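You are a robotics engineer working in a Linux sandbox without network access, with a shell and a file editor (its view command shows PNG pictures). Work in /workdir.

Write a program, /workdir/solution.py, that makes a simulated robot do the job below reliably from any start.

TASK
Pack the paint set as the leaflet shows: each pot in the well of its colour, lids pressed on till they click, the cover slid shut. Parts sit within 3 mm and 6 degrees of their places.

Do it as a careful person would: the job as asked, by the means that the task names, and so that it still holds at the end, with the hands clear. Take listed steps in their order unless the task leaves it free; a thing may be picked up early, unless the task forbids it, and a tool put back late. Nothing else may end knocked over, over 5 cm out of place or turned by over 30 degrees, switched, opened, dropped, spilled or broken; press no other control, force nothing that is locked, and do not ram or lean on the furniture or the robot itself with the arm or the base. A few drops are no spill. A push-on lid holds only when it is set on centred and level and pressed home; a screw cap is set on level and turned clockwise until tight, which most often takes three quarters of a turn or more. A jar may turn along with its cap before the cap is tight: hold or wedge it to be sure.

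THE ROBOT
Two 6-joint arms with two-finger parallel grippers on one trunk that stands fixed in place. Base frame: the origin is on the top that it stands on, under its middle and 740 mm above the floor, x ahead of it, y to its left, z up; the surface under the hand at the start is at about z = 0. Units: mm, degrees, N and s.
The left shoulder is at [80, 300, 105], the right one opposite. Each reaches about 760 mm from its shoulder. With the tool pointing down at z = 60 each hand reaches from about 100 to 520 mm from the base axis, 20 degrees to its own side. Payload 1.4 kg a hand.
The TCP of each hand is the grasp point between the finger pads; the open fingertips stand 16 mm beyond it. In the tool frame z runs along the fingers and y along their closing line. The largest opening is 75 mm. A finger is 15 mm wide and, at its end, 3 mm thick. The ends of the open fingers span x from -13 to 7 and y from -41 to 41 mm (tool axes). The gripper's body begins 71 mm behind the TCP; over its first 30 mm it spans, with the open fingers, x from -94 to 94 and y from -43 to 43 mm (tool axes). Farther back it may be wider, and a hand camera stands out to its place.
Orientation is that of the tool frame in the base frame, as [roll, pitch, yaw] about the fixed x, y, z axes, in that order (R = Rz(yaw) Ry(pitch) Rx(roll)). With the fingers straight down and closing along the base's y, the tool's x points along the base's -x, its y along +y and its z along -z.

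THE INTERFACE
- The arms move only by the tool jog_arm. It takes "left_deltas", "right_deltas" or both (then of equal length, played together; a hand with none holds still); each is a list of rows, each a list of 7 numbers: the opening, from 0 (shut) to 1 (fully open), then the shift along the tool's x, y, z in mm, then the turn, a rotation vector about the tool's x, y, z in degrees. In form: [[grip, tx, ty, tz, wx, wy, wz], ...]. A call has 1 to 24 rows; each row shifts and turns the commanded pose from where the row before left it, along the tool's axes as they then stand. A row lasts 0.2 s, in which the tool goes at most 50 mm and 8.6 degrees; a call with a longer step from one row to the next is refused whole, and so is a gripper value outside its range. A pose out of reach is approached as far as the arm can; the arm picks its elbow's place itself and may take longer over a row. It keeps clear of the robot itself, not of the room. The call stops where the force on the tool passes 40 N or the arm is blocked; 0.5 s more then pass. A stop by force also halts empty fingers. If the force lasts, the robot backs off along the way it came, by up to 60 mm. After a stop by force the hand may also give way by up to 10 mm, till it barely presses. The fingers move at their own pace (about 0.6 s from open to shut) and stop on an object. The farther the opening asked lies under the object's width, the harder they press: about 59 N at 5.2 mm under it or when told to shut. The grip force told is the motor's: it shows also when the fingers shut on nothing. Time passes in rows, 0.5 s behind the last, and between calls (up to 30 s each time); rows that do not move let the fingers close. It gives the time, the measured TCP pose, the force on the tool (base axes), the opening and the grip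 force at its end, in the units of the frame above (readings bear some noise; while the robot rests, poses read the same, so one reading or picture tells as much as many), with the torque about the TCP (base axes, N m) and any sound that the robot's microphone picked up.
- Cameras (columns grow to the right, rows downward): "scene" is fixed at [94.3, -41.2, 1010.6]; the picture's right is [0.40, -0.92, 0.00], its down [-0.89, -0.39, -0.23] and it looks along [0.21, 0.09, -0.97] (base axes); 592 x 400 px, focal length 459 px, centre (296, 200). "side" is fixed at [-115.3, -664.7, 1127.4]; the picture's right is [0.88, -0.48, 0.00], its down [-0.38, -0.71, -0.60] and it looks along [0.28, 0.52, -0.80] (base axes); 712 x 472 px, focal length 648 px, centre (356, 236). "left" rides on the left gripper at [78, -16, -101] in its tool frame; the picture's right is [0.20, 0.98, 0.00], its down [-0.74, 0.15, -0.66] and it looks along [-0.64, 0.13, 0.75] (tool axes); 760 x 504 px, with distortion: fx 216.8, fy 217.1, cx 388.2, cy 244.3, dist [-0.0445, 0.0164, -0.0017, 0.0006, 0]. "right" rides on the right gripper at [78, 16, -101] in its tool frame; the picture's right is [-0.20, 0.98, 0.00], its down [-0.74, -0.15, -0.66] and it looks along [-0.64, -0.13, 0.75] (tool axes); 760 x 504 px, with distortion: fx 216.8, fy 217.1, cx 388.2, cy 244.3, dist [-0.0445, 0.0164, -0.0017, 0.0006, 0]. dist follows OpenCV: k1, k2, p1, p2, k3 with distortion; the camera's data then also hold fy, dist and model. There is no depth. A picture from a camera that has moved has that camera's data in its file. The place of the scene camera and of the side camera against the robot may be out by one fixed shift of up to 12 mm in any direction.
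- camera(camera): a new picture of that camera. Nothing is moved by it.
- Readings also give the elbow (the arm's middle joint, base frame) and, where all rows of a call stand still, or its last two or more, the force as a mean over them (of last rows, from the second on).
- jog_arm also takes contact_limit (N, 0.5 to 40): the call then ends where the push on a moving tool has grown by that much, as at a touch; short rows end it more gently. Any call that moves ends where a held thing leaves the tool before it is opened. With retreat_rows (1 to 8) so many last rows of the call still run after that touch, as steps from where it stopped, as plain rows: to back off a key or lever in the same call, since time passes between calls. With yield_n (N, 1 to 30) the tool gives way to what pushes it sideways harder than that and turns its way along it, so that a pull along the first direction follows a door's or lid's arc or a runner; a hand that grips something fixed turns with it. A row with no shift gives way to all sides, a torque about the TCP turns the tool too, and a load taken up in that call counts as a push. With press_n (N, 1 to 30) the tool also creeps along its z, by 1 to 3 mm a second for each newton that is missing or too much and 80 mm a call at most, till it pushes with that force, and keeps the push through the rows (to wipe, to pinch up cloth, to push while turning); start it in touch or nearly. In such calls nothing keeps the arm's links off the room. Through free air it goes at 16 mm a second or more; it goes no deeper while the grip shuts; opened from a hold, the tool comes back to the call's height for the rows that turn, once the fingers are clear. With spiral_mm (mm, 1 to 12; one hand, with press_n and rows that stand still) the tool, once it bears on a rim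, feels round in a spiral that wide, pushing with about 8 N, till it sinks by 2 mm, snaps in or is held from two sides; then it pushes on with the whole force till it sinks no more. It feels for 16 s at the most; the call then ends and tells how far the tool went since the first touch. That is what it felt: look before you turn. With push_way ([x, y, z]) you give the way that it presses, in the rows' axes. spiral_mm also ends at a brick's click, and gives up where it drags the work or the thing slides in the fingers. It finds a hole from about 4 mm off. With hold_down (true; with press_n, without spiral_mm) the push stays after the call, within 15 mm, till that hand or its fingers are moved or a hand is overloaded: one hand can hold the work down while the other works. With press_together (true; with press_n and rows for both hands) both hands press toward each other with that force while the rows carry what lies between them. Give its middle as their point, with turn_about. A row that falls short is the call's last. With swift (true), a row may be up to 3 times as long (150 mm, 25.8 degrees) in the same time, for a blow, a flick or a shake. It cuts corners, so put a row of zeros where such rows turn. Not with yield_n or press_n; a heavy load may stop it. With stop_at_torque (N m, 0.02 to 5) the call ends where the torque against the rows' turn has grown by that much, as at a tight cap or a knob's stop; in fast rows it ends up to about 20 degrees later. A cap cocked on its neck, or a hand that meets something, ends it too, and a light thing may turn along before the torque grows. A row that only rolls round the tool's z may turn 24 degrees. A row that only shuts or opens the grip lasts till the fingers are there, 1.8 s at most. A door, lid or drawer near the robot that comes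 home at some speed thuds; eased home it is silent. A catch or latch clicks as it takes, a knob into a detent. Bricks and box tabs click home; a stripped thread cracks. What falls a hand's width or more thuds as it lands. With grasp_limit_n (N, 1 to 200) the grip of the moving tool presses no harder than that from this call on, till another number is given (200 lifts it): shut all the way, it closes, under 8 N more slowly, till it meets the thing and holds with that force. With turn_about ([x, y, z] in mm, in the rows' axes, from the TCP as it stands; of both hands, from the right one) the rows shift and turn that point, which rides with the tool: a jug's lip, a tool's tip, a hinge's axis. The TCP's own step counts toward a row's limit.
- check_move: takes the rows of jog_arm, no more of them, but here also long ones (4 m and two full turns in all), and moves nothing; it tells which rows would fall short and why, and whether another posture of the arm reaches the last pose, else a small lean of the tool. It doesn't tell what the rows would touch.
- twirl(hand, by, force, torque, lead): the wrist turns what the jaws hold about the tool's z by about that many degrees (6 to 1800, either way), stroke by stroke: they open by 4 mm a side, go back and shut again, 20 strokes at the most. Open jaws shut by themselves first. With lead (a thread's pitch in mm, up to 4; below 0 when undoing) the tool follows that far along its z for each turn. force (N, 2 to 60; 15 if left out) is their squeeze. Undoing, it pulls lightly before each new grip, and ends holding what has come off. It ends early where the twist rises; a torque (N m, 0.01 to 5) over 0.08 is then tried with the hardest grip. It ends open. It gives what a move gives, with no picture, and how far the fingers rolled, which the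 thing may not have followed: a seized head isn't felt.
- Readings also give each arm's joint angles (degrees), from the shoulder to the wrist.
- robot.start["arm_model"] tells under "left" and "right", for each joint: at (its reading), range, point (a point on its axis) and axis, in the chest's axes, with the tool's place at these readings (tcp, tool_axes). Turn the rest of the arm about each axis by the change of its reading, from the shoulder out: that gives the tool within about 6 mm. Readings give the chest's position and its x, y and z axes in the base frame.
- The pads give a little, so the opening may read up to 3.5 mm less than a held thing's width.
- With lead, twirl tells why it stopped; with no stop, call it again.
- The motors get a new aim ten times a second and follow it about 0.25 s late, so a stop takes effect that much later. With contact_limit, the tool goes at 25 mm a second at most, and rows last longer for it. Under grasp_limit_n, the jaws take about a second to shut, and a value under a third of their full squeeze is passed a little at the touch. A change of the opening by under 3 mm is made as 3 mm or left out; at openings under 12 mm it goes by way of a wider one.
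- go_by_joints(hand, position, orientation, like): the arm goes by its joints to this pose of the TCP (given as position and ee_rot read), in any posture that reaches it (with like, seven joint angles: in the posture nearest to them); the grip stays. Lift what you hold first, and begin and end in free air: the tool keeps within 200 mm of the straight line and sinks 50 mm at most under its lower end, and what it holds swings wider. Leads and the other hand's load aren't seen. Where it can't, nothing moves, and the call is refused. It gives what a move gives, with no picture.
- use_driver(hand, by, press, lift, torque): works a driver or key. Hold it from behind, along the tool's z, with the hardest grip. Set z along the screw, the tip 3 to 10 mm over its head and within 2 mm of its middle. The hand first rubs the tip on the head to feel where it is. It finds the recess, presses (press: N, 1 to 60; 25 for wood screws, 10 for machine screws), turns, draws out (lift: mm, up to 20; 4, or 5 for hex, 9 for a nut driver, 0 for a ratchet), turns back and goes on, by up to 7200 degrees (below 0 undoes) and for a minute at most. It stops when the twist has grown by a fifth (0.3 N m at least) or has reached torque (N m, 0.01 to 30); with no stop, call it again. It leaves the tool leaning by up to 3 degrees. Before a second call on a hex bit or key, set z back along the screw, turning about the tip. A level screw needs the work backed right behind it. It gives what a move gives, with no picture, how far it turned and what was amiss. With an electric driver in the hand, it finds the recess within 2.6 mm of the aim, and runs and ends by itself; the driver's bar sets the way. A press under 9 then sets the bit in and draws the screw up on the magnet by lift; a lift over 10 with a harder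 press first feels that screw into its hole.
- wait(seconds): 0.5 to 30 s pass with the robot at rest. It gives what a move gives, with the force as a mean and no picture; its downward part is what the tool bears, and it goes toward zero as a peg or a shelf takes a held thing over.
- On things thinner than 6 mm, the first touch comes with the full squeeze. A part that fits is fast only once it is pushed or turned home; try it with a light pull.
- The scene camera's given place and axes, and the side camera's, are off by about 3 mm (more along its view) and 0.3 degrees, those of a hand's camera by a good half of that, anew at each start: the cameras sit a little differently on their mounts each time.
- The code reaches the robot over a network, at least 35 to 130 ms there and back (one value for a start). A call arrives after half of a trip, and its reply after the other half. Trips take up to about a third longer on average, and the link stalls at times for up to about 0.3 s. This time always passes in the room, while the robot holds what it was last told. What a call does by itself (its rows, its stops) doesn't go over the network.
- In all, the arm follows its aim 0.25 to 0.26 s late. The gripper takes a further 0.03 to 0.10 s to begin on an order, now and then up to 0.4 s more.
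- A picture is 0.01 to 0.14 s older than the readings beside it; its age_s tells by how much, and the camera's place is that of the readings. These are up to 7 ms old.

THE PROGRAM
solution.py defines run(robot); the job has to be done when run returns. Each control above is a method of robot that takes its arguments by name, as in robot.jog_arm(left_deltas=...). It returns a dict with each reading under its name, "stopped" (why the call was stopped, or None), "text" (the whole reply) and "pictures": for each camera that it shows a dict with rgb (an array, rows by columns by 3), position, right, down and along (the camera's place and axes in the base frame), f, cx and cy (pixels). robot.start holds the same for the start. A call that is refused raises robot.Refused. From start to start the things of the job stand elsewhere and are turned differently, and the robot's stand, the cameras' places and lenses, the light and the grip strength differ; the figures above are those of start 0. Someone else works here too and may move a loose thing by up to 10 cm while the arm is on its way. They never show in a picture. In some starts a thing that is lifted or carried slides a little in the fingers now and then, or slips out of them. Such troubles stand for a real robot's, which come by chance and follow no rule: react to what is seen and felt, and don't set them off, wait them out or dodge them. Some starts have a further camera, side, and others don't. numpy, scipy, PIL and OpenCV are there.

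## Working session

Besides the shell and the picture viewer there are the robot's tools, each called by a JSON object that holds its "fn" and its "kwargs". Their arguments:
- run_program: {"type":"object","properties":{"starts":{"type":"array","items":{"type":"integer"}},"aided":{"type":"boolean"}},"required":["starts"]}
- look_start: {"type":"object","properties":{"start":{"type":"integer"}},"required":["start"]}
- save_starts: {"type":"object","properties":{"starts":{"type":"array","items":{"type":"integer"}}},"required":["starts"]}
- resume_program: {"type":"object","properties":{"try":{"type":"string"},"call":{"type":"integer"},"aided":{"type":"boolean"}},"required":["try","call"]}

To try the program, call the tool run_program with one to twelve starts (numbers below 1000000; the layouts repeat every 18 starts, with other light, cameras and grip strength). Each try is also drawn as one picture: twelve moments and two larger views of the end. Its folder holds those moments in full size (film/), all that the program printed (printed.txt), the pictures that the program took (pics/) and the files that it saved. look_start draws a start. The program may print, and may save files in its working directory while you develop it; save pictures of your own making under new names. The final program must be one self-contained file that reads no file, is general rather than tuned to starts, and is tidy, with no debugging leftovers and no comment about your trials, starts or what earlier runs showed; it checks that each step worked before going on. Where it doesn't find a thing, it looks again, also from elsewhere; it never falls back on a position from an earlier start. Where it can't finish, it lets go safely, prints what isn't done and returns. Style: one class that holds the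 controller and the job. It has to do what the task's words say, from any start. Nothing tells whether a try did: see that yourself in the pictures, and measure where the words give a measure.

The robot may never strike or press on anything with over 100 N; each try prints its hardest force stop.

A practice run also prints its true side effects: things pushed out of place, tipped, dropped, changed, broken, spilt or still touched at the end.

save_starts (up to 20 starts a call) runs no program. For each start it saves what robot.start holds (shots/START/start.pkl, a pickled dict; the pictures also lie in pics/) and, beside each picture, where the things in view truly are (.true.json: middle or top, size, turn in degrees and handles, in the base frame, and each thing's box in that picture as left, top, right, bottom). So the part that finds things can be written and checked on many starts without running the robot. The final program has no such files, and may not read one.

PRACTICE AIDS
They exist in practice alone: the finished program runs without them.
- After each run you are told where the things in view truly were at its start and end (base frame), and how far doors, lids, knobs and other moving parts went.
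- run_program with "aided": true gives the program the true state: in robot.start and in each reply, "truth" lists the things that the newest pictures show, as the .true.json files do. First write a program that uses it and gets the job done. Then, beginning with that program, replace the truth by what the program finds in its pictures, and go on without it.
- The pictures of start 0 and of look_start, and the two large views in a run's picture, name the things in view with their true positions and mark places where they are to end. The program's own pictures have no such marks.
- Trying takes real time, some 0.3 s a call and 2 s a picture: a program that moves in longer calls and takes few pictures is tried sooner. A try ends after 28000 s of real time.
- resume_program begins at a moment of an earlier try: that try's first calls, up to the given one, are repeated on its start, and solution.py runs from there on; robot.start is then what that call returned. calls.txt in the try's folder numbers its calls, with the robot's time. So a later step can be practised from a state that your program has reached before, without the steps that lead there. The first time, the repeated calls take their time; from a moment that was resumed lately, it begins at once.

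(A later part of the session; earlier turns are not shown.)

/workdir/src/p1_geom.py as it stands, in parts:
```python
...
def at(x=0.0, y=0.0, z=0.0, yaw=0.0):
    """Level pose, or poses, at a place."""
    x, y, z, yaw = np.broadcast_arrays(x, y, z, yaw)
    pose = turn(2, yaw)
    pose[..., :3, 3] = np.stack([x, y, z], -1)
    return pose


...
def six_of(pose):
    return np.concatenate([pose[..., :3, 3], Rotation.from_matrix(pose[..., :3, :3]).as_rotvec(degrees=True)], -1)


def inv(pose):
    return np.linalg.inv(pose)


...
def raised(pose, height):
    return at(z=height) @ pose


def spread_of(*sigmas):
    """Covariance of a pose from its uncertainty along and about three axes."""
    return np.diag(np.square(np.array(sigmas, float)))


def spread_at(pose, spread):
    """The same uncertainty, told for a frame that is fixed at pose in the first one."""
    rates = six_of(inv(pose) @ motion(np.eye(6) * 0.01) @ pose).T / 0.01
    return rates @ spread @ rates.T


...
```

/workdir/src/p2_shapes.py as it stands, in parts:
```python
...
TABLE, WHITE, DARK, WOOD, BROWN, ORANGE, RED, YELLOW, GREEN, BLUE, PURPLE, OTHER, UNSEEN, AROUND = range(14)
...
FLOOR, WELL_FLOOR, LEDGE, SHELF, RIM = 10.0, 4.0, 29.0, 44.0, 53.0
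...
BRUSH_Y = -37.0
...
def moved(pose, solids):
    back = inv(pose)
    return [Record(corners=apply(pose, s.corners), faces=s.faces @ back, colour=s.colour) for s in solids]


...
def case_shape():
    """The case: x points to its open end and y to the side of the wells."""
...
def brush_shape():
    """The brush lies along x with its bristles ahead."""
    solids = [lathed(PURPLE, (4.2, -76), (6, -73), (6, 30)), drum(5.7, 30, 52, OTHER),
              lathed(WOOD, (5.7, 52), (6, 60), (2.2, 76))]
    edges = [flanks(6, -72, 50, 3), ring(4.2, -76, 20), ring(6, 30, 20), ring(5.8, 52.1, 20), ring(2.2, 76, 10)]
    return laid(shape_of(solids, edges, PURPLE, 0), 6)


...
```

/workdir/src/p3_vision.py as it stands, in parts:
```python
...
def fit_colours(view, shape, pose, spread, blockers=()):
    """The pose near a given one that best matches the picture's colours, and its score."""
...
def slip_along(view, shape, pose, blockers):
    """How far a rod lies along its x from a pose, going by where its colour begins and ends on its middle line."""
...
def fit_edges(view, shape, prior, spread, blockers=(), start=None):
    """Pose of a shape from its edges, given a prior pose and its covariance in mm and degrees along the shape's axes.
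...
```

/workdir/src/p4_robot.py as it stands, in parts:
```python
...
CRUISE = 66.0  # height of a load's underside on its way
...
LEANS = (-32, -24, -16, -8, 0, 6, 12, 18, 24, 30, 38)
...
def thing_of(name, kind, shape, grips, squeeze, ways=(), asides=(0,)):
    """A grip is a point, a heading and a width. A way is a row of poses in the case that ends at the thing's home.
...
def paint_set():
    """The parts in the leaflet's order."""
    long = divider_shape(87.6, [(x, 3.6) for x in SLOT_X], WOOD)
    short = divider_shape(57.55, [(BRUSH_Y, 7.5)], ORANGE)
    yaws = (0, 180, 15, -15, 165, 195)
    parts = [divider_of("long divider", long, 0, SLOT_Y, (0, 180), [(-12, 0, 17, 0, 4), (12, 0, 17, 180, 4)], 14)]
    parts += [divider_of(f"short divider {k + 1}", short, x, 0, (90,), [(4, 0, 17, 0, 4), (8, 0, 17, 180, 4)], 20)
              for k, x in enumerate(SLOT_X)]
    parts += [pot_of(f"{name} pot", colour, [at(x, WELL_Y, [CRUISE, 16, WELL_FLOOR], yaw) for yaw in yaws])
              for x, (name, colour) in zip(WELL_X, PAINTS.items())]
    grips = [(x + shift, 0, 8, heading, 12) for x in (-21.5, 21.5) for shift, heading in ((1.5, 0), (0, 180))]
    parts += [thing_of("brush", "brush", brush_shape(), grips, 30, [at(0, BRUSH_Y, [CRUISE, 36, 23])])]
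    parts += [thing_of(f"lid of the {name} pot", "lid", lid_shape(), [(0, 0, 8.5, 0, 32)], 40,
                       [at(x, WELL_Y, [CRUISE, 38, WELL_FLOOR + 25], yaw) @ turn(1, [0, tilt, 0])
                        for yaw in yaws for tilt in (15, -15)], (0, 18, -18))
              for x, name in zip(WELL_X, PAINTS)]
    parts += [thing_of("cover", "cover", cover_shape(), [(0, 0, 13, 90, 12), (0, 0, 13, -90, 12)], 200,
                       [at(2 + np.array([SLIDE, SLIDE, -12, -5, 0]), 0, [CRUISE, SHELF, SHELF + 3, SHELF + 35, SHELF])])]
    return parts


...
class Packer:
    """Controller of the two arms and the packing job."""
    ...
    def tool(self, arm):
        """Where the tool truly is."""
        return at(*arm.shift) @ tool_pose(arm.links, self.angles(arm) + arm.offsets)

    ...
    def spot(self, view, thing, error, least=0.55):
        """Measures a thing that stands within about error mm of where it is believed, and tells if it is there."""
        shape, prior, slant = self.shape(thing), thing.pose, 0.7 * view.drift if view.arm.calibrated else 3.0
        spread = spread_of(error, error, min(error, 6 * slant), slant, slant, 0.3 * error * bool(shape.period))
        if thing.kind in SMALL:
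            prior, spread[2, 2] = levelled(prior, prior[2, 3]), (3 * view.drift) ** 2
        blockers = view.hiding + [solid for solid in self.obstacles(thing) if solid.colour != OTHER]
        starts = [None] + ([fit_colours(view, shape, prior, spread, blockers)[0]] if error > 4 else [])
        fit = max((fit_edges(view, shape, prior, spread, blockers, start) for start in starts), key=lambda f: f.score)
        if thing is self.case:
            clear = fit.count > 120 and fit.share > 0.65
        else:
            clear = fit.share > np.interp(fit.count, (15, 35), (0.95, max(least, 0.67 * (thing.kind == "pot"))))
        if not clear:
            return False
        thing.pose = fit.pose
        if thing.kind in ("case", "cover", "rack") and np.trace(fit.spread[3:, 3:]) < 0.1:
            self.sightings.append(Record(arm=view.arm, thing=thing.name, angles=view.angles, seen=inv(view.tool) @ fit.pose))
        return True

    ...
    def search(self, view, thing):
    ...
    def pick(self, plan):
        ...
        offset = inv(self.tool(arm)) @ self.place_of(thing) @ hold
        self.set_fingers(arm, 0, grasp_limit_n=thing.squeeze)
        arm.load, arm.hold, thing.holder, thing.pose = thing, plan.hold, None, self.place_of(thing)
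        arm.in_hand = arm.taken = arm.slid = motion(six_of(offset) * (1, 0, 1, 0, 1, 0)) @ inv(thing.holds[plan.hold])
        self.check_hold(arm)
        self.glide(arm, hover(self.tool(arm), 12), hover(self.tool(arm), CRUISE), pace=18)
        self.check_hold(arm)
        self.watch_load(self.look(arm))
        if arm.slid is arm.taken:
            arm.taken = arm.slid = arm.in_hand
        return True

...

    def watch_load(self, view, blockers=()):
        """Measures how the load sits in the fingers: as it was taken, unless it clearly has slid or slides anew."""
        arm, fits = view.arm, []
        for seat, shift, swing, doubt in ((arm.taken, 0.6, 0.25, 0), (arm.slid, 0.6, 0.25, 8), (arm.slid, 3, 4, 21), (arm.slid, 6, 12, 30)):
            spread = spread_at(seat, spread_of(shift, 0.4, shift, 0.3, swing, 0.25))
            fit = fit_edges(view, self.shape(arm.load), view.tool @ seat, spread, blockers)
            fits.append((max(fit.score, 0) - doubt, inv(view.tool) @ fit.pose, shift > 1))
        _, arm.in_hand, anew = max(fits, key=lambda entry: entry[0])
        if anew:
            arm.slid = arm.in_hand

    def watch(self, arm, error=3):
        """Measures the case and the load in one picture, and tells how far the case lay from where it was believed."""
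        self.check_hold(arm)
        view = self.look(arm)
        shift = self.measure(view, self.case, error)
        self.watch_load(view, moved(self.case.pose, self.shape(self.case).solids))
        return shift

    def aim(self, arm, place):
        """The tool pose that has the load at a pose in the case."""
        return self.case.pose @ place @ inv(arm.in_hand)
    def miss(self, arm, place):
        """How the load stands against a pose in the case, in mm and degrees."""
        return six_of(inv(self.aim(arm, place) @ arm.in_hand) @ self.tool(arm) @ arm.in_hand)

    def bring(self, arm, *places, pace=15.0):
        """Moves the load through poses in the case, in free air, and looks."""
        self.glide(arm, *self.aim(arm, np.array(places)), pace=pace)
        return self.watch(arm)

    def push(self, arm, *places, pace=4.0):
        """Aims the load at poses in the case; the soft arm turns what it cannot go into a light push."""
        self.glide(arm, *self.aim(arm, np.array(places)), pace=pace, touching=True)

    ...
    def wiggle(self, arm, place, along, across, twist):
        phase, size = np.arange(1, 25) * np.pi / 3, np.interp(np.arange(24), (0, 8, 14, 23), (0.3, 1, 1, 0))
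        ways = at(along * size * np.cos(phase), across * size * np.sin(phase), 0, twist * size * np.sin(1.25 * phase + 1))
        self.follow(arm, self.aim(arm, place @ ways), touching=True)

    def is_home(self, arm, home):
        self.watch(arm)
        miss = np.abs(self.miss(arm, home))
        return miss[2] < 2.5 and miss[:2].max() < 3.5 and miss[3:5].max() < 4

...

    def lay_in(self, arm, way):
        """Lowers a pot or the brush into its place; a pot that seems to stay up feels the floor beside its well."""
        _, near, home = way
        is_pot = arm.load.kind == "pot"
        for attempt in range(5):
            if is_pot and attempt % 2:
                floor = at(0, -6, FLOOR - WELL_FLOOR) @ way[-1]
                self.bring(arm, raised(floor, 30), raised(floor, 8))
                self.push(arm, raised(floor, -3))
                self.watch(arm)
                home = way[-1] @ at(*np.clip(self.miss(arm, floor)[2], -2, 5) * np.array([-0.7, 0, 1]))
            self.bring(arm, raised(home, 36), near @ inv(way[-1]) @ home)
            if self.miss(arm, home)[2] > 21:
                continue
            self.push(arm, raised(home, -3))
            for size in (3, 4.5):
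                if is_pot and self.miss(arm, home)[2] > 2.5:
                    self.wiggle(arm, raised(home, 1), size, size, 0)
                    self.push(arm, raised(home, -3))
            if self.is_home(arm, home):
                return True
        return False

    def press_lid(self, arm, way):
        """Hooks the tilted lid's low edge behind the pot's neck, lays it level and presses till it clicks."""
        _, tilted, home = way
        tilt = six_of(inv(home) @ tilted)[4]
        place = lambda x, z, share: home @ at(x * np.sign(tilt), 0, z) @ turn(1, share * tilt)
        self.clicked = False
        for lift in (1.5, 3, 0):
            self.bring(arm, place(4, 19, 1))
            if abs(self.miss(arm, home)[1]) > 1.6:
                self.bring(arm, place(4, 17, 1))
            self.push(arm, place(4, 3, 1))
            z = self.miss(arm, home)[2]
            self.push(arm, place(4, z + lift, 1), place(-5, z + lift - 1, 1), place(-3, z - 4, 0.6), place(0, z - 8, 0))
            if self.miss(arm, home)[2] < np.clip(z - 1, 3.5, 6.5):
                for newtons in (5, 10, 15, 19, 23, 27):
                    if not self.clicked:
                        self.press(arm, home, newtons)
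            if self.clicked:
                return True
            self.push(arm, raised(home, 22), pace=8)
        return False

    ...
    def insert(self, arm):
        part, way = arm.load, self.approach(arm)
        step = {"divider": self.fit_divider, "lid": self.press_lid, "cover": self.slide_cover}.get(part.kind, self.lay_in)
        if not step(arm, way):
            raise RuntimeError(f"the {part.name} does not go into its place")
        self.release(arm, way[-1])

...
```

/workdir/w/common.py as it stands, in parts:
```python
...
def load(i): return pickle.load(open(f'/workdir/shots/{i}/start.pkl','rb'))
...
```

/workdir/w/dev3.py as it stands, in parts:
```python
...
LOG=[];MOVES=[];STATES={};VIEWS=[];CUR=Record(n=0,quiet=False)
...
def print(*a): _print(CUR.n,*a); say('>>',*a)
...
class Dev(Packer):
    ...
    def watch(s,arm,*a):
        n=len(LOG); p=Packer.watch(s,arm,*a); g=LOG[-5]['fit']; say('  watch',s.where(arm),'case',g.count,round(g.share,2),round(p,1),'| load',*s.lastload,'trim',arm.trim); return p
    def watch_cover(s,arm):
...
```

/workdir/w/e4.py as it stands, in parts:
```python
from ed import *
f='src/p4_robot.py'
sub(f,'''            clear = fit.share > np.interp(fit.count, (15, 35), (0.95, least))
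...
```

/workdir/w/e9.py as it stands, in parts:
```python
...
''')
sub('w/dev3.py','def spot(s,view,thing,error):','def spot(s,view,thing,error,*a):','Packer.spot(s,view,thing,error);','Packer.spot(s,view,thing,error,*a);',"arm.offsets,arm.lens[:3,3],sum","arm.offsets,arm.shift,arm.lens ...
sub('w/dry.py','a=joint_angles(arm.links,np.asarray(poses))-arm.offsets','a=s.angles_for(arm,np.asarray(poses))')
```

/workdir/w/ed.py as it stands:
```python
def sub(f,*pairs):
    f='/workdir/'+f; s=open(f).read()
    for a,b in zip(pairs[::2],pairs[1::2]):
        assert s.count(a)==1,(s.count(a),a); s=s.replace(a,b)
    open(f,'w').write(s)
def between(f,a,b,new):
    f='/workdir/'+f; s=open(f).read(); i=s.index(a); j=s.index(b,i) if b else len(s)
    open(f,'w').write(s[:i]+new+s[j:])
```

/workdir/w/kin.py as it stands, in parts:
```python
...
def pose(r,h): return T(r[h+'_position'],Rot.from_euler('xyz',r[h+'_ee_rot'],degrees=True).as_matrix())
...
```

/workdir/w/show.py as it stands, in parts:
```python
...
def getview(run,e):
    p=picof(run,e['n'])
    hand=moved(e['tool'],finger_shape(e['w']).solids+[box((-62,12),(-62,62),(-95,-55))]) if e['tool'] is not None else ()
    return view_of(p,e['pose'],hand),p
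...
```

View /workdir/w/m.png

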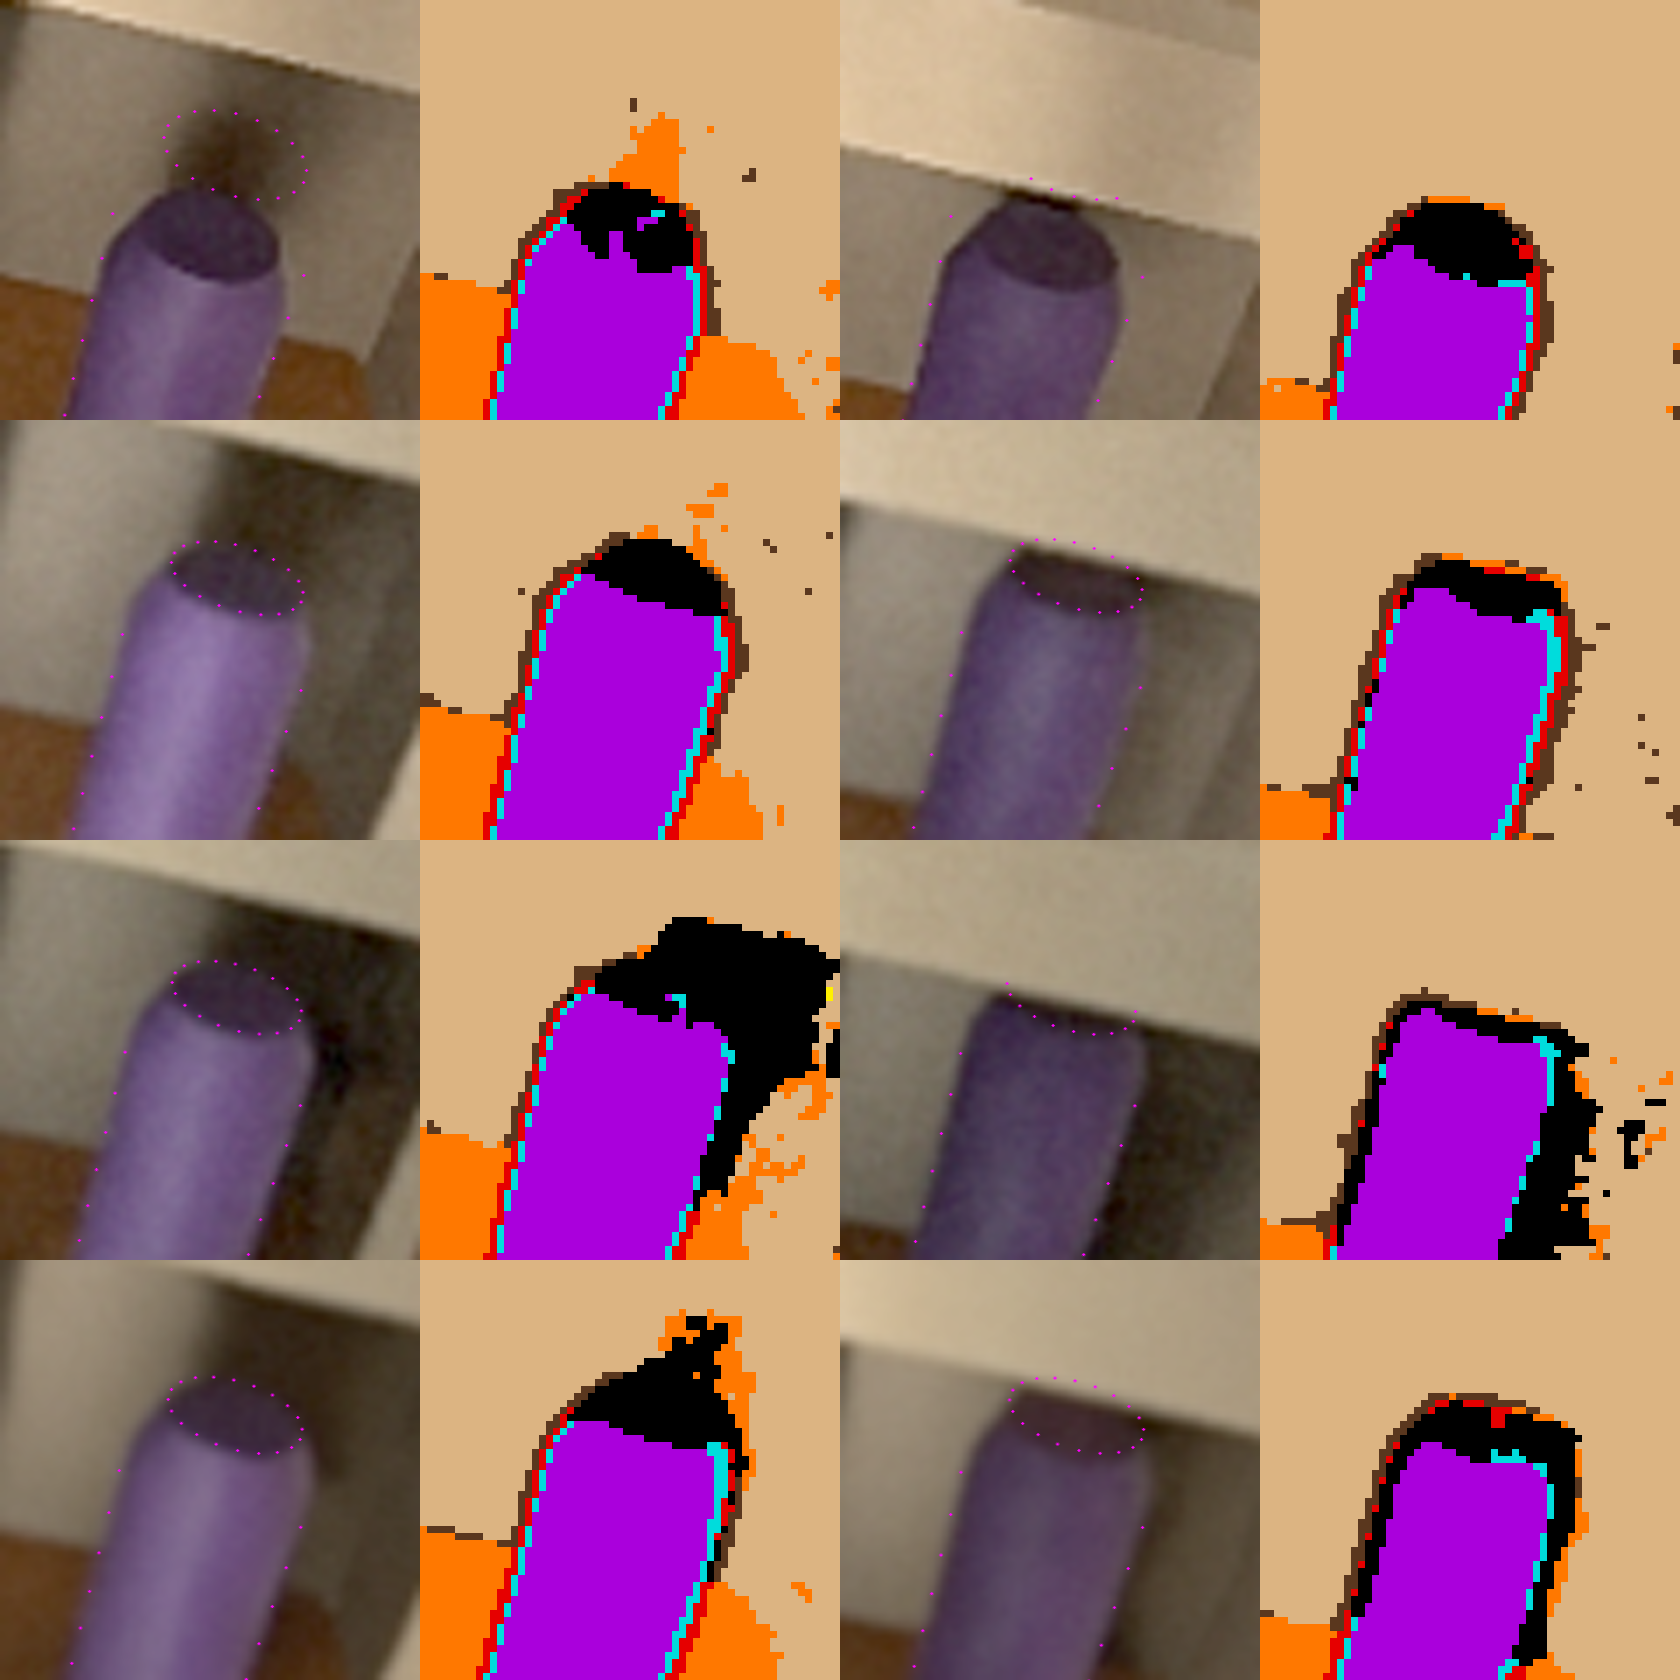

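```bash
cd /workdir/w; cat > e12.py <<'EOF'
from ed import *
between('src/p4_robot.py','    def watch_load(','    def watch(self','''    def watch_load(self, view, blockers=()):
        """Measures how the load sits in the fingers: as it was taken, unless it clearly has slid or slides anew."""
        arm, shape, fits = view.arm, self.shape(view.arm.load), []

        def fit_at(seat, shift=0.6, swing=0.25):
            spread = spread_at(seat, spread_of(shift, 0.4, shift, 0.3, swing, 0.25))
            return fit_edges(view, shape, view.tool @ seat, spread, blockers)

        if arm.load.kind == "brush":  # few of its edges tell how it lies lengthwise
            slip = at(slip_along(view, shape, view.tool @ arm.slid, blockers))
            if fit_at(arm.slid @ slip).score > fit_at(arm.slid).score + 2:
                arm.taken, arm.slid = arm.taken @ slip, arm.slid @ slip
        for seat, shift, swing, doubt in ((arm.taken, 0.6, 0.25, 0), (arm.slid, 0.6, 0.25, 8),
                                          (arm.slid, 3, 4, 21), (arm.slid, 6, 12, 30)):
            fit = fit_at(seat, shift, swing)
            fits.append((max(fit.score, 0) - doubt, inv(view.tool) @ fit.pose, shift > 1))
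        _, arm.in_hand, anew = max(fits, key=lambda entry: entry[0])
        if anew:
            arm.slid = arm.in_hand

''')
sub('src/p4_robot.py','if arm.slid is arm.taken:','if np.array_equal(arm.slid, arm.taken):')
between('src/p4_robot.py','    def lay_in(','    def press_lid(','''    def seat_pot(self, arm, way):
        """Lowers a pot into its well; one that seems to stay up feels the floor beside the well to learn its height."""
        _, near, home = way
        for attempt in range(5):
            if attempt % 2:
                floor = at(0, -6, FLOOR - WELL_FLOOR) @ way[-1]
                self.bring(arm, raised(floor, 30), raised(floor, 8))
                self.push(arm, raised(floor, -3))
                self.watch(arm)
                home = way[-1] @ at(*np.clip(self.miss(arm, floor)[2], -2, 5) * np.array([-0.7, 0, 1]))
            self.bring(arm, raised(home, 36), near @ inv(way[-1]) @ home)
            if self.miss(arm, home)[2] > 21:
                continue
            self.push(arm, raised(home, -3))
            for size in (3, 4.5):
                if self.miss(arm, home)[2] > 2.5:
                    self.wiggle(arm, raised(home, 1), size, size, 0)
                    self.push(arm, raised(home, -3))
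            if self.is_home(arm, home):
                return True
        return False

    def lay_brush(self, arm, way):
        """Lowers the brush into its notches; nothing guides it lengthwise, so it is laid again till it lies right."""
        _, near, home = way
        aim = home
        self.bring(arm, raised(home, 36), near)
        for allowed in (1.2, 1.4, 1.6, 1.9, 2.2, 2.5):
            if self.miss(arm, home)[2] < 21:
                self.push(arm, raised(aim, -3))
                if self.is_home(arm, home) and abs(self.miss(arm, home)[0]) < allowed:
                    return True
                aim = aim @ at(-0.6 * np.clip(self.miss(arm, home)[0], -3, 3))
            self.bring(arm, near, pace=6)
        return False

''')
sub('src/p4_robot.py','''        step = {"divider": self.fit_divider, "lid": self.press_lid, "cover": self.slide_cover}.get(part.kind, self.lay_in)
        if not step(arm, way):''','''        steps = {"divider": self.fit_divider, "pot": self.seat_pot, "brush": self.lay_brush,
                 "lid": self.press_lid, "cover": self.slide_cover}
        if not steps[part.kind](arm, way):''')
EOF
python e12.py
cat > br10.py <<'EOF'
from show import *
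import re
exec(open('/workdir/src/p4_robot.py').read())
B=brush_shape(); s=Packer.__new__(Packer); s.parts=[]
for run in sorted(sum([glob.glob(f'/workdir/runs/{a}*') for a in sys.argv[1:]],[])):
    L=pickle.load(open(run+'/log.pkl','rb'))['log']; txt=open(run+'/dev.txt').read()
    m=re.search(r'(\d+) # mark lid of the red',txt)
    if not m: continue
    n0=int(re.findall(r'(\d+) == brush',txt)[-1]); n1=int(m[1]); m=re.search(r'(\d+) # mark cover',txt); n2=int(m[1]) if m else 9999
    V=[]
    for n in sorted({e['n'] for e in L if n0<e['n']<=n1}):
        es=[e for e in L if e['n']==n and e['shape'].colour==PURPLE and e['tool'] is not None]
        if len(es)!=4: continue
        v,p=getview(run,es[0]); v.tool=es[0]['tool']; V.append((v,es[0]))
        cs=[c for c in L if c['n']==n and len(c['shape'].solids)>30]
        if cs: home=max(cs,key=lambda c:c['fit'].score)['fit'].pose@at(0,BRUSH_Y,23)
    xs=[]
    for n in sorted({e['n'] for e in L if n1<e['n']<=n2 and len(e['shape'].solids)>30})[::2]:
        e=max([e for e in L if e['n']==n and len(e['shape'].solids)>30],key=lambda e:e['fit'].score); v,p=getview(run,e)
        xs.append(slip_along(v,B,e['fit'].pose@at(0,BRUSH_Y,23),list(e['blockers'])+moved(e['fit'].pose,case_shape().solids)))
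    out=[]
    for when,d in ((0,0),(0,-5),(0,5),(0,-2.5),(0,2.5),(1,-5),(1,5)):
        seat=inv(V[0][1]['tool'])@V[0][1]['prior']
        arm=Record(load=Record(kind='brush',shape=B),taken=seat,slid=seat,in_hand=seat)
        for k,(v,e) in enumerate(V):
            if k==when: arm.taken,arm.slid=arm.taken@at(d),arm.slid@at(d)
            v.arm=arm; s.watch_load(v,e['blockers'])
            if k==0 and np.array_equal(arm.slid,arm.taken): arm.taken=arm.slid=arm.in_hand
        out.append('%5.1f'%(six_of(inv(home)@v.tool@arm.in_hand)[0]-np.median(xs)))
    print(run.split('start')[-1],re.findall(r'== brush (\w)\w+ lean (\S+) hold (\d)',txt)[-1],'\t',' '.join(out),'| case %.1f'%np.median(xs),flush=True)
EOF
python br10.py 040 037_start9 > a.txt & python br10.py 038 037_start1 > b.txt; wait; cat a.txt b.txt
```

```text
94 ('r', '12', '3') 	  -0.5  -0.6  -0.3  -0.6  -0.3  -0.6  -0.3 | case -0.4
95 ('r', '12', '3') 	  -0.1  -0.1  -0.0  -0.1  -0.0  -0.2  -0.2 | case 0.2
96 ('r', '0', '0') 	   0.5   0.5   0.5   0.5   0.5   0.5   0.5 | case 0.5
97 ('r', '6', '2') 	   0.3   0.4   5.2  -0.1   1.6   0.3   5.2 | case -0.5
98 ('r', '0', '1') 	  -0.5  -0.5  -0.5  -0.5  -0.5  -0.5  -0.5 | case -0.5
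99 ('l', '12', '0') 	  -0.5  -0.5  -0.4  -0.5  -0.4  -0.6  -0.5 | case 1.9
120 ('l', '18', '0') 	  -3.0  -3.0  -3.0  -3.0  -2.9  -3.0  -2.9 | case 7.0
121 ('r', '6', '3') 	  -0.8  -0.8  -0.8  -0.8  -0.8  -0.8  -0.9 | case -1.5
122 ('r', '0', '1') 	  -0.3  -0.3  -0.3  -0.3  -0.3  -0.3  -0.3 | case -0.6
123 ('l', '6', '3') 	  -0.3  -0.5  -0.4  -0.4  -0.3  -0.3  -0.6 | case -3.1
126 ('l', '18', '2') 	  -0.0   0.1   1.0   0.1   0.5  -0.9  -1.2 | case 0.0
127 ('r', '6', '0') 	  -0.1  -0.1  -0.1  -0.1  -0.1  -0.1  -0.1 | case 1.5
128 ('r', '6', '3') 	  -0.1  -0.2  -0.2  -0.2  -0.6  -0.1  -0.1 | case -1.5
129 ('r', '24', '3') 	  -0.2  -4.3   2.2  -1.5   0.6  -3.0   4.0 | case 2.1
130 ('l', '0', '2') 	   0.6   0.5   0.6   0.1   0.8   0.4   0.8 | case -0.8
131 ('r', '12', '3') 	   0.1  -0.1   0.2  -0.0   0.2   0.8   0.3 | case -1.5
132 ('r', '6', '2') 	  -0.2   0.1  -0.2  -0.5  -0.2   0.2  -0.2 | case -0.6
133 ('r', '0', '2') 	  -0.6  -0.3   3.6  -0.9   2.6  -0.4   4.7 | case -0.9
100 ('r', '6', '1') 	  -0.1  -0.1  -0.1  -0.1  -0.1  -0.1  -0.1 | case -0.2
101 ('r', '0', '3') 	  -0.4  -0.4  -0.3  -0.3  -0.4  -0.4  -0.4 | case -2.2
105 ('l', '6', '3') 	  -0.4  -0.4  -0.4  -0.5  -0.4  -0.4  -0.3 | case -0.2
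108 ('l', '18', '2') 	  -0.3  -1.4  -0.9  -1.0  -0.9  -0.8  -1.2 | case -0.2
125 ('r', '6', '1') 	  -0.3  -0.3  -0.3  -0.3  -0.3  -0.3  -0.3 | case -0.6
109 ('r', '6', '2') 	  -0.7   0.3  -0.8  -1.3  -0.7   0.2   0.9 | case 0.8
110 ('r', '12', '1') 	  -0.3  -0.3  -0.3  -0.3  -0.3  -0.3  -0.3 | case -2.8
111 ('r', '24', '3') 	  -2.0  -3.3  -0.1  -4.1  -0.8  -3.9   2.9 | case 2.0
112 ('l', '0', '2') 	  -0.4  -0.4  -0.4  -0.4  -0.4  -5.2  -0.4 | case -0.8
113 ('r', '12', '3') 	  -0.2  -0.4   6.1  -0.4   0.9  -0.3   0.0 | case 0.1
114 ('r', '6', '2') 	   1.0   1.0   1.0   1.0   1.0   1.0   1.0 | case -0.8
115 ('r', '6', '2') 	   0.3  -2.7   6.6  -0.1   4.0   0.6   4.9 | case -1.2
116 ('r', '0', '3') 	  -0.4  -0.4  -0.4  -0.4  -0.4  -0.4   4.0 | case -0.5
117 ('l', '12', '0') 	   0.3   0.2   0.3   0.2   0.3   0.1   0.2 | case -0.8
118 ('r', '6', '1') 	  -0.4  -0.4  -0.4  -0.4  -0.4  -0.4  -0.4 | case -0.2
124 ('l', '12', '0') 	  -0.4  -0.4  -0.4  -0.4  -0.4  -0.3  -0.3 | case 1.2
```

```bash
cd /workdir/w; cat > br11.py <<'EOF'
from show import *
import re
exec(open('/workdir/src/p4_robot.py').read())
B=brush_shape(); s=Packer.__new__(Packer); s.parts=[]
SP=spread_of(1.5,.8,.3,.2,.3,.5); R=[]
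for run in sorted(sum([glob.glob(f'/workdir/runs/{a}*') for a in sys.argv[1:]],[])):
    L=pickle.load(open(run+'/log.pkl','rb'))['log']; txt=open(run+'/dev.txt').read()
    m=re.search(r'(\d+) # mark lid of the red',txt)
    if not m: continue
    n0=int(re.findall(r'(\d+) == brush',txt)[-1]); n1=int(m[1]); m=re.search(r'(\d+) # mark cover',txt); n2=int(m[1]) if m else 9999
    V=[]
    for n in sorted({e['n'] for e in L if n0<e['n']<=n1}):
        es=[e for e in L if e['n']==n and e['shape'].colour==PURPLE and e['tool'] is not None]
        if len(es)<4: continue
        v,p=getview(run,es[0]); v.tool=es[0]['tool']; V.append((v,es[-4]))
        cs=[c for c in L if c['n']==n and len(c['shape'].solids)>30]
        if cs: home=max(cs,key=lambda c:c['fit'].score)['fit'].pose@at(0,BRUSH_Y,23)
    xs=[]
    for n in sorted({e['n'] for e in L if n1<e['n']<=n2 and len(e['shape'].solids)>30}):
        e=max([e for e in L if e['n']==n and len(e['shape'].solids)>30],key=lambda e:e['fit'].score); v,p=getview(run,e)
        bl=list(e['blockers'])+moved(e['fit'].pose,case_shape().solids); h=e['fit'].pose@at(0,BRUSH_Y,23)
        f=fit_edges(v,B,h@at(slip_along(v,B,h,bl)),SP,bl)
        if f.spread[0,0]<.2: xs.append(six_of(inv(h)@f.pose)[:3])
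    ref=np.median(xs,0)
    seat=inv(V[0][1]['tool'])@V[0][1]['prior']
    arm=Record(load=Record(kind='brush',shape=B),taken=seat,slid=seat,in_hand=seat)
    for k,(v,e) in enumerate(V):
        v.arm=arm; s.watch_load(v,e['blockers'])
        if k==0 and np.array_equal(arm.slid,arm.taken): arm.taken=arm.slid=arm.in_hand
    a=six_of(inv(home)@v.tool@arm.in_hand); f=fit_edges(v,B,home@at(a[0],a[1]),SP,e['blockers']); b=six_of(inv(home)@f.pose)
    print(run.split('start')[-1],re.findall(r'== brush (\w)\w+ lean (\S+) hold (\d)',txt)[-1],'\t ref',ref.round(1),'sd %.1f'%np.std(xs,0)[0],'\thand %4.1f z %4.1f pitch %4.1f  seated %4.1f sd %.1f'%(a[0]-ref[0],a[2],a[4],b[0]-ref[0],f.spread[0,0]**.5),flush=True)
EOF
python br11.py 040 037_start9 > a.txt & python br11.py 038 037_start1 > b.txt; wait; cat a.txt b.txt
```

```text
94 ('r', '12', '3') 	 ref [-0.5 -0.1 -0.1] sd 0.2 	hand -0.4 z -0.8 pitch -0.4  seated -0.4 sd 0.2
95 ('r', '12', '3') 	 ref [-0.1  0.1  0.2] sd 0.6 	hand  0.3 z -0.3 pitch -0.3  seated  0.1 sd 0.2
96 ('r', '0', '0') 	 ref [ 0.9 -0.2 -0.1] sd 0.4 	hand  0.1 z -1.4 pitch -0.0  seated -0.0 sd 0.1
97 ('r', '6', '2') 	 ref [-1.1 -0.   0.1] sd 0.2 	hand  0.9 z -0.8 pitch  0.0  seated  0.3 sd 0.3
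98 ('r', '0', '1') 	 ref [-0.7  0.2  0.1] sd 0.1 	hand -0.3 z -0.5 pitch -0.5  seated -0.3 sd 0.0
99 ('l', '12', '0') 	 ref [ 1.9  0.1 -0.2] sd 0.1 	hand -0.5 z -0.1 pitch  0.3  seated -0.5 sd 0.2
120 ('l', '18', '0') 	 ref [ 5.  -0.1 -0.1] sd 0.3 	hand -1.0 z  0.8 pitch  0.5  seated -0.2 sd 0.2
121 ('r', '6', '3') 	 ref [-1.8 -0.1 -0.2] sd 0.1 	hand -0.5 z -0.4 pitch -0.2  seated -0.5 sd 0.2
122 ('r', '0', '1') 	 ref [-0.9 -0.  -0.1] sd 1.0 	hand  0.0 z -0.2 pitch -0.6  seated -0.0 sd 0.0
123 ('l', '6', '3') 	 ref [-3.5 -0.2 -0.2] sd 0.2 	hand  0.0 z -0.9 pitch -0.5  seated -0.1 sd 0.2
126 ('l', '18', '2') 	 ref [-0.9  0.2 -0.1] sd 0.4 	hand  0.9 z -1.6 pitch -0.2  seated -0.8 sd 0.4
127 ('r', '6', '0') 	 ref [ 1.5 -0.2 -0.2] sd 0.4 	hand -0.1 z  0.0 pitch -0.4  seated -0.2 sd 0.1
128 ('r', '6', '3') 	 ref [-1.6  0.  -0.1] sd 0.2 	hand -0.0 z -0.7 pitch -0.4  seated -0.1 sd 0.2
129 ('r', '24', '3') 	 ref [ 1.  -0.3 -0.3] sd 0.4 	hand  0.9 z -0.2 pitch  0.1  seated  1.6 sd 0.5
130 ('l', '0', '2') 	 ref [-0.6 -0.1 -0.2] sd 0.2 	hand  0.5 z -1.4 pitch -0.2  seated -0.4 sd 0.3
131 ('r', '12', '3') 	 ref [-1.6  0.   0.3] sd 0.6 	hand  0.2 z -0.2 pitch -0.4  seated -0.0 sd 0.2
132 ('r', '6', '2') 	 ref [-0.9 -0.1 -0.1] sd 0.2 	hand  0.1 z -0.6 pitch  0.3  seated -0.3 sd 0.3
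133 ('r', '0', '2') 	 ref [-1.9  0.1  0.1] sd 0.1 	hand  0.4 z -0.7 pitch  0.3  seated -0.1 sd 0.3
100 ('r', '6', '1') 	 ref [0.1 0.2 0.2] sd 0.4 	hand -0.5 z -0.8 pitch -0.7  seated -0.6 sd 0.0
101 ('r', '0', '3') 	 ref [-2.6  0.  -0. ] sd 0.2 	hand -0.0 z -0.4 pitch -0.4  seated -0.1 sd 0.1
105 ('l', '6', '3') 	 ref [-0.3 -0.1 -0.2] sd 0.2 	hand -0.3 z  0.1 pitch -0.5  seated -0.5 sd 0.2
108 ('l', '18', '2') 	 ref [-1.   0.2  0. ] sd 0.3 	hand  0.5 z -0.7 pitch  0.0  seated -0.4 sd 0.4
125 ('r', '6', '1') 	 ref [-0.9 -0.2 -0.1] sd 0.2 	hand -0.1 z -0.8 pitch -0.9  seated -0.1 sd 0.0
109 ('r', '6', '2') 	 ref [ 0.5 -0.3  0. ] sd 0.2 	hand -0.4 z -0.3 pitch -0.0  seated -0.8 sd 0.3
110 ('r', '12', '1') 	 ref [-3.   0.  -0.1] sd 0.2 	hand -0.0 z -0.4 pitch -0.1  seated  0.0 sd 0.0
111 ('r', '24', '3') 	 ref [ 2.2 -0.4 -0.1] sd 0.2 	hand -2.2 z -1.3 pitch  0.2  seated  0.2 sd 0.5
112 ('l', '0', '2') 	 ref [-0.9  0.1 -0.2] sd 0.2 	hand -0.2 z -0.9 pitch  0.0  seated -0.2 sd 0.0
113 ('r', '12', '3') 	 ref [ 0.  -0.2 -0.1] sd 0.1 	hand -0.1 z -0.5 pitch -0.3  seated -0.1 sd 0.2
114 ('r', '6', '2') 	 ref [-1.   0.2  0.3] sd 0.4 	hand  1.2 z -0.6 pitch -0.2  seated  1.1 sd 0.0
115 ('r', '6', '2') 	 ref [-1.8  0.   0.1] sd 0.4 	hand  0.9 z -0.4 pitch  0.8  seated -0.0 sd 0.3
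116 ('r', '0', '3') 	 ref [-0.6 -0.2 -0.1] sd 0.2 	hand -0.3 z -0.6 pitch -0.2  seated -0.4 sd 0.2
117 ('l', '12', '0') 	 ref [-0.3  0.1 -0.1] sd 0.1 	hand -0.2 z -0.6 pitch  0.5  seated -2.0 sd 0.2
118 ('r', '6', '1') 	 ref [-0.5  0.2 -0. ] sd 0.4 	hand -0.2 z -0.8 pitch -0.7  seated -0.2 sd 0.0
124 ('l', '12', '0') 	 ref [ 1.3  0.2 -0.1] sd 0.2 	hand -0.4 z  0.3 pitch -0.2  seated -0.4 sd 0.2
```

```bash
cd /workdir/w; cat > e13.py <<'EOF'
from ed import *
sub('src/p4_robot.py','''    parts += [thing_of("brush", "brush", brush_shape(), grips, 30, [at(0, BRUSH_Y, [CRUISE, 36, 23])])]
''','''    parts += [thing_of("brush", "brush", brush_shape(), grips, 30, [at(0, BRUSH_Y, [CRUISE, 36, 23])])]
    parts[-1].liking *= np.repeat((1, 1, 0.7, 0.85), len(LEANS))  # by how well the camera sees an end of the handle
''','''        fit = max((fit_edges(view, shape, prior, spread, blockers, start) for start in starts), key=lambda f: f.score)
''','''        fit = max((fit_edges(view, shape, prior, spread, blockers, start) for start in starts), key=lambda f: f.score)
        if thing.kind == "brush":
            start = fit.pose @ at(slip_along(view, shape, fit.pose, blockers))
            fit = max(fit, fit_edges(view, shape, prior, spread, blockers, start), key=lambda f: f.score)
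''')
sub('w/dev3.py','''n=len(LOG); p=Packer.watch(s,arm,*a); g=LOG[-5]['fit']''','''n=len(LOG); p=Packer.watch(s,arm,*a); g=LOG[n]['fit']''')
EOF
python e13.py
cat > br12.py <<'EOF'
from show import *
import re
B=brush_shape()
for run in sorted(sum([glob.glob(f'/workdir/runs/{a}*') for a in sys.argv[1:]],[])):
    L=pickle.load(open(run+'/log.pkl','rb'))['log']; txt=open(run+'/dev.txt').read(); out=[]
    for n in map(int,re.findall(r'(\d+)   spot brush',txt)):
        es=[e for e in L if e['n']==n and e['shape'].colour==PURPLE]; e=es[0]; v,p=getview(run,e); old=max(es,key=lambda e:e['fit'].score)['fit']
        starts=[None]+([fit_colours(v,B,e['prior'],e['spread'],e['blockers'])[0]] if e['spread'][0,0]>16 else [])
        f=max((fit_edges(v,B,e['prior'],e['spread'],e['blockers'],s) for s in starts),key=lambda f:f.score)
        g=fit_edges(v,B,e['prior'],e['spread'],e['blockers'],f.pose@at(slip_along(v,B,f.pose,e['blockers']))); h=max(f,g,key=lambda f:f.score)
        out.append('%.2f>%.2f x %4.1f %4.1f rest %4.1f'%(old.share,h.share,(inv(old.pose)@f.pose)[0,3],(inv(old.pose)@h.pose)[0,3],slip_along(v,B,h.pose,e['blockers'])))
    print(run.split('start')[-1],' | '.join(out),flush=True)
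EOF
python br12.py 040 037_start9 > a.txt & python br12.py 038 037_start1 > b.txt; wait; cat a.txt b.txt
```

```text
94 0.90>0.91 x  0.0  0.0 rest  0.0 | 0.95>0.95 x -0.9 -0.9 rest  0.2 | 0.87>0.84 x -2.9 -2.9 rest  0.0 | 0.88>0.87 x -0.7 -0.7 rest  0.0
95 0.89>0.89 x -0.6 -0.6 rest -0.5 | 0.86>0.89 x -0.8 -0.8 rest -0.2
96 0.89>0.88 x  0.9  0.9 rest  0.2 | 0.91>0.93 x  0.9  0.9 rest  0.2
97 0.97>0.97 x  0.5  0.5 rest -0.2 | 0.98>0.98 x -0.3 -0.3 rest -0.2
98 0.75>0.75 x -1.6 -1.6 rest -0.2 | 0.86>0.91 x -1.6 -1.6 rest  0.2
99 0.83>0.80 x  4.3  4.4 rest  0.2 | 0.80>0.84 x  0.8  4.0 rest  0.2
120 0.87>0.88 x  1.7  1.7 rest  2.5 | 0.88>0.94 x  1.4  5.2 rest -0.2
121 0.90>0.90 x -3.0 -3.0 rest  0.5 | 0.91>0.80 x -0.9 -3.3 rest -2.0 | 0.90>0.92 x -2.3 -2.3 rest  0.0 | 0.87>0.85 x -1.6 -1.6 rest  0.0 | 0.76>0.79 x -2.0 -2.0 rest  0.2
122 0.90>0.89 x -1.5 -1.5 rest  0.0 | 0.89>0.89 x -1.7 -1.7 rest -0.2
123 0.91>0.91 x -2.3 -2.3 rest -0.5 | 0.92>0.91 x -1.9 -1.9 rest -0.2 | 0.83>0.83 x -2.2 -2.1 rest -0.2 | 0.88>0.90 x -3.2 -3.2 rest  0.5
126 0.88>0.90 x  1.1  1.1 rest  0.0 | 0.94>0.93 x -0.1 -0.1 rest  0.0
127 0.94>0.93 x  1.2  1.2 rest  0.0 | 0.91>0.90 x  1.3  1.3 rest  0.0
128 0.85>0.85 x -1.6 -1.6 rest -0.8 | 0.93>0.95 x -2.0 -2.0 rest -1.0
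129 0.84>0.83 x -0.8 -0.8 rest -0.5 | 0.90>0.92 x -1.4 -1.5 rest -1.0
130 0.93>0.94 x  0.0  0.0 rest  0.0 | 0.95>0.95 x -0.9 -0.9 rest  0.0 | 0.99>0.99 x  0.1  0.1 rest  0.0 | 0.96>0.97 x -0.4 -0.4 rest  0.5
131 0.85>0.87 x -0.6 -0.6 rest -0.2 | 0.85>0.87 x -1.3 -1.3 rest -0.5
132 0.92>0.91 x  0.4  0.4 rest  0.0 | 0.90>0.95 x  0.4  0.4 rest  0.0
133 0.88>0.89 x  0.2  0.2 rest  0.0 | 0.97>0.97 x -0.2 -0.2 rest -0.2
100 0.87>0.87 x -2.3 -2.3 rest  0.0 | 0.86>0.87 x -2.2 -2.2 rest -0.5
101 0.92>0.92 x  0.9  0.9 rest  0.0 | 0.94>0.94 x -0.3 -0.3 rest  0.0 | 0.95>0.93 x -1.7 -1.8 rest -0.2 | 0.90>0.93 x -2.6 -2.6 rest  0.5
105 0.90>0.90 x -2.3 -2.3 rest -0.2 | 0.95>0.96 x -2.0 -2.0 rest  0.0 | 0.92>0.91 x -2.3 -2.3 rest  0.0 | 0.70>0.73 x -1.7 -1.7 rest  0.5
106 
108 0.87>0.86 x  0.8  0.8 rest  0.5 | 0.92>0.91 x -0.0 -0.0 rest -0.5
125 0.82>0.83 x  0.7  0.7 rest  0.2 | 0.89>0.90 x  0.5  0.5 rest  0.0 | 0.90>0.89 x -0.3 -0.2 rest  0.2 | 0.77>0.78 x -2.1 -2.1 rest  0.0 | 0.73>0.74 x -1.8 -1.8 rest -0.2
109 0.95>0.95 x  0.6  0.6 rest -0.2 | 0.90>0.93 x  0.5  0.5 rest -0.2
110 0.81>0.80 x -2.2 -2.2 rest -0.8 | 0.88>0.88 x -1.7 -1.7 rest -0.2
111 0.83>0.84 x  0.4  0.4 rest -0.5 | 0.82>0.88 x  0.2  0.3 rest -1.5
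112 0.98>0.98 x -0.0 -0.0 rest  0.0 | 0.98>0.98 x -0.9 -0.9 rest  0.0 | 0.94>0.97 x  0.4  0.4 rest  0.0 | 0.96>0.97 x  0.2  0.2 rest  0.0
113 0.88>0.89 x -0.7 -0.7 rest -0.5 | 0.91>0.86 x -0.8 -0.8 rest -0.2
114 0.91>0.92 x  0.5  0.5 rest  0.0 | 0.97>0.97 x  0.5  0.5 rest -0.2
115 0.98>0.97 x  0.5  0.5 rest -0.2 | 0.98>0.98 x -0.3 -0.3 rest  0.2
116 0.78>0.76 x -1.6 -1.6 rest  0.0 | 0.89>0.88 x -1.6 -1.6 rest  0.0 | 0.87>0.88 x -1.9 -1.9 rest  0.0 | 0.91>0.92 x -2.4 -2.4 rest  0.0
117 0.88>0.86 x  2.0  2.0 rest  0.2 | 0.84>0.88 x -1.2  1.4 rest -0.2
118 0.86>0.90 x -2.1 -2.1 rest  0.0 | 0.93>0.94 x -2.0 -2.0 rest  0.0
119 
124 0.93>0.94 x  1.8  1.8 rest  0.2 | 0.97>0.99 x -1.1  1.4 rest  0.2
```

```bash
cd /workdir; sh w/mk.sh none.py; python -c "import ast;ast.parse(open('solution.py').read())"; cat w/mk.sh
```

```text
#!/bin/sh
# mk.sh exp.py [run call]
cd /workdir; cat src/p[0-9]*.py w/dev3.py w/$1 > solution.py
if [ -n "$2" ]; then python - "$2" "$3" >> solution.py <<'P'
import sys,glob,pickle,base64
r=glob.glob('/workdir/runs/'+sys.argv[1]+'*')[0]; n=int(sys.argv[2])
print('STATE=(%d,%r)'%(n,base64.b64encode(pickle.load(open(r+'/log.pkl','rb'))['states'][n])))
P
fi
python -c "import ast;ast.parse(open('/workdir/solution.py').read())"
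```

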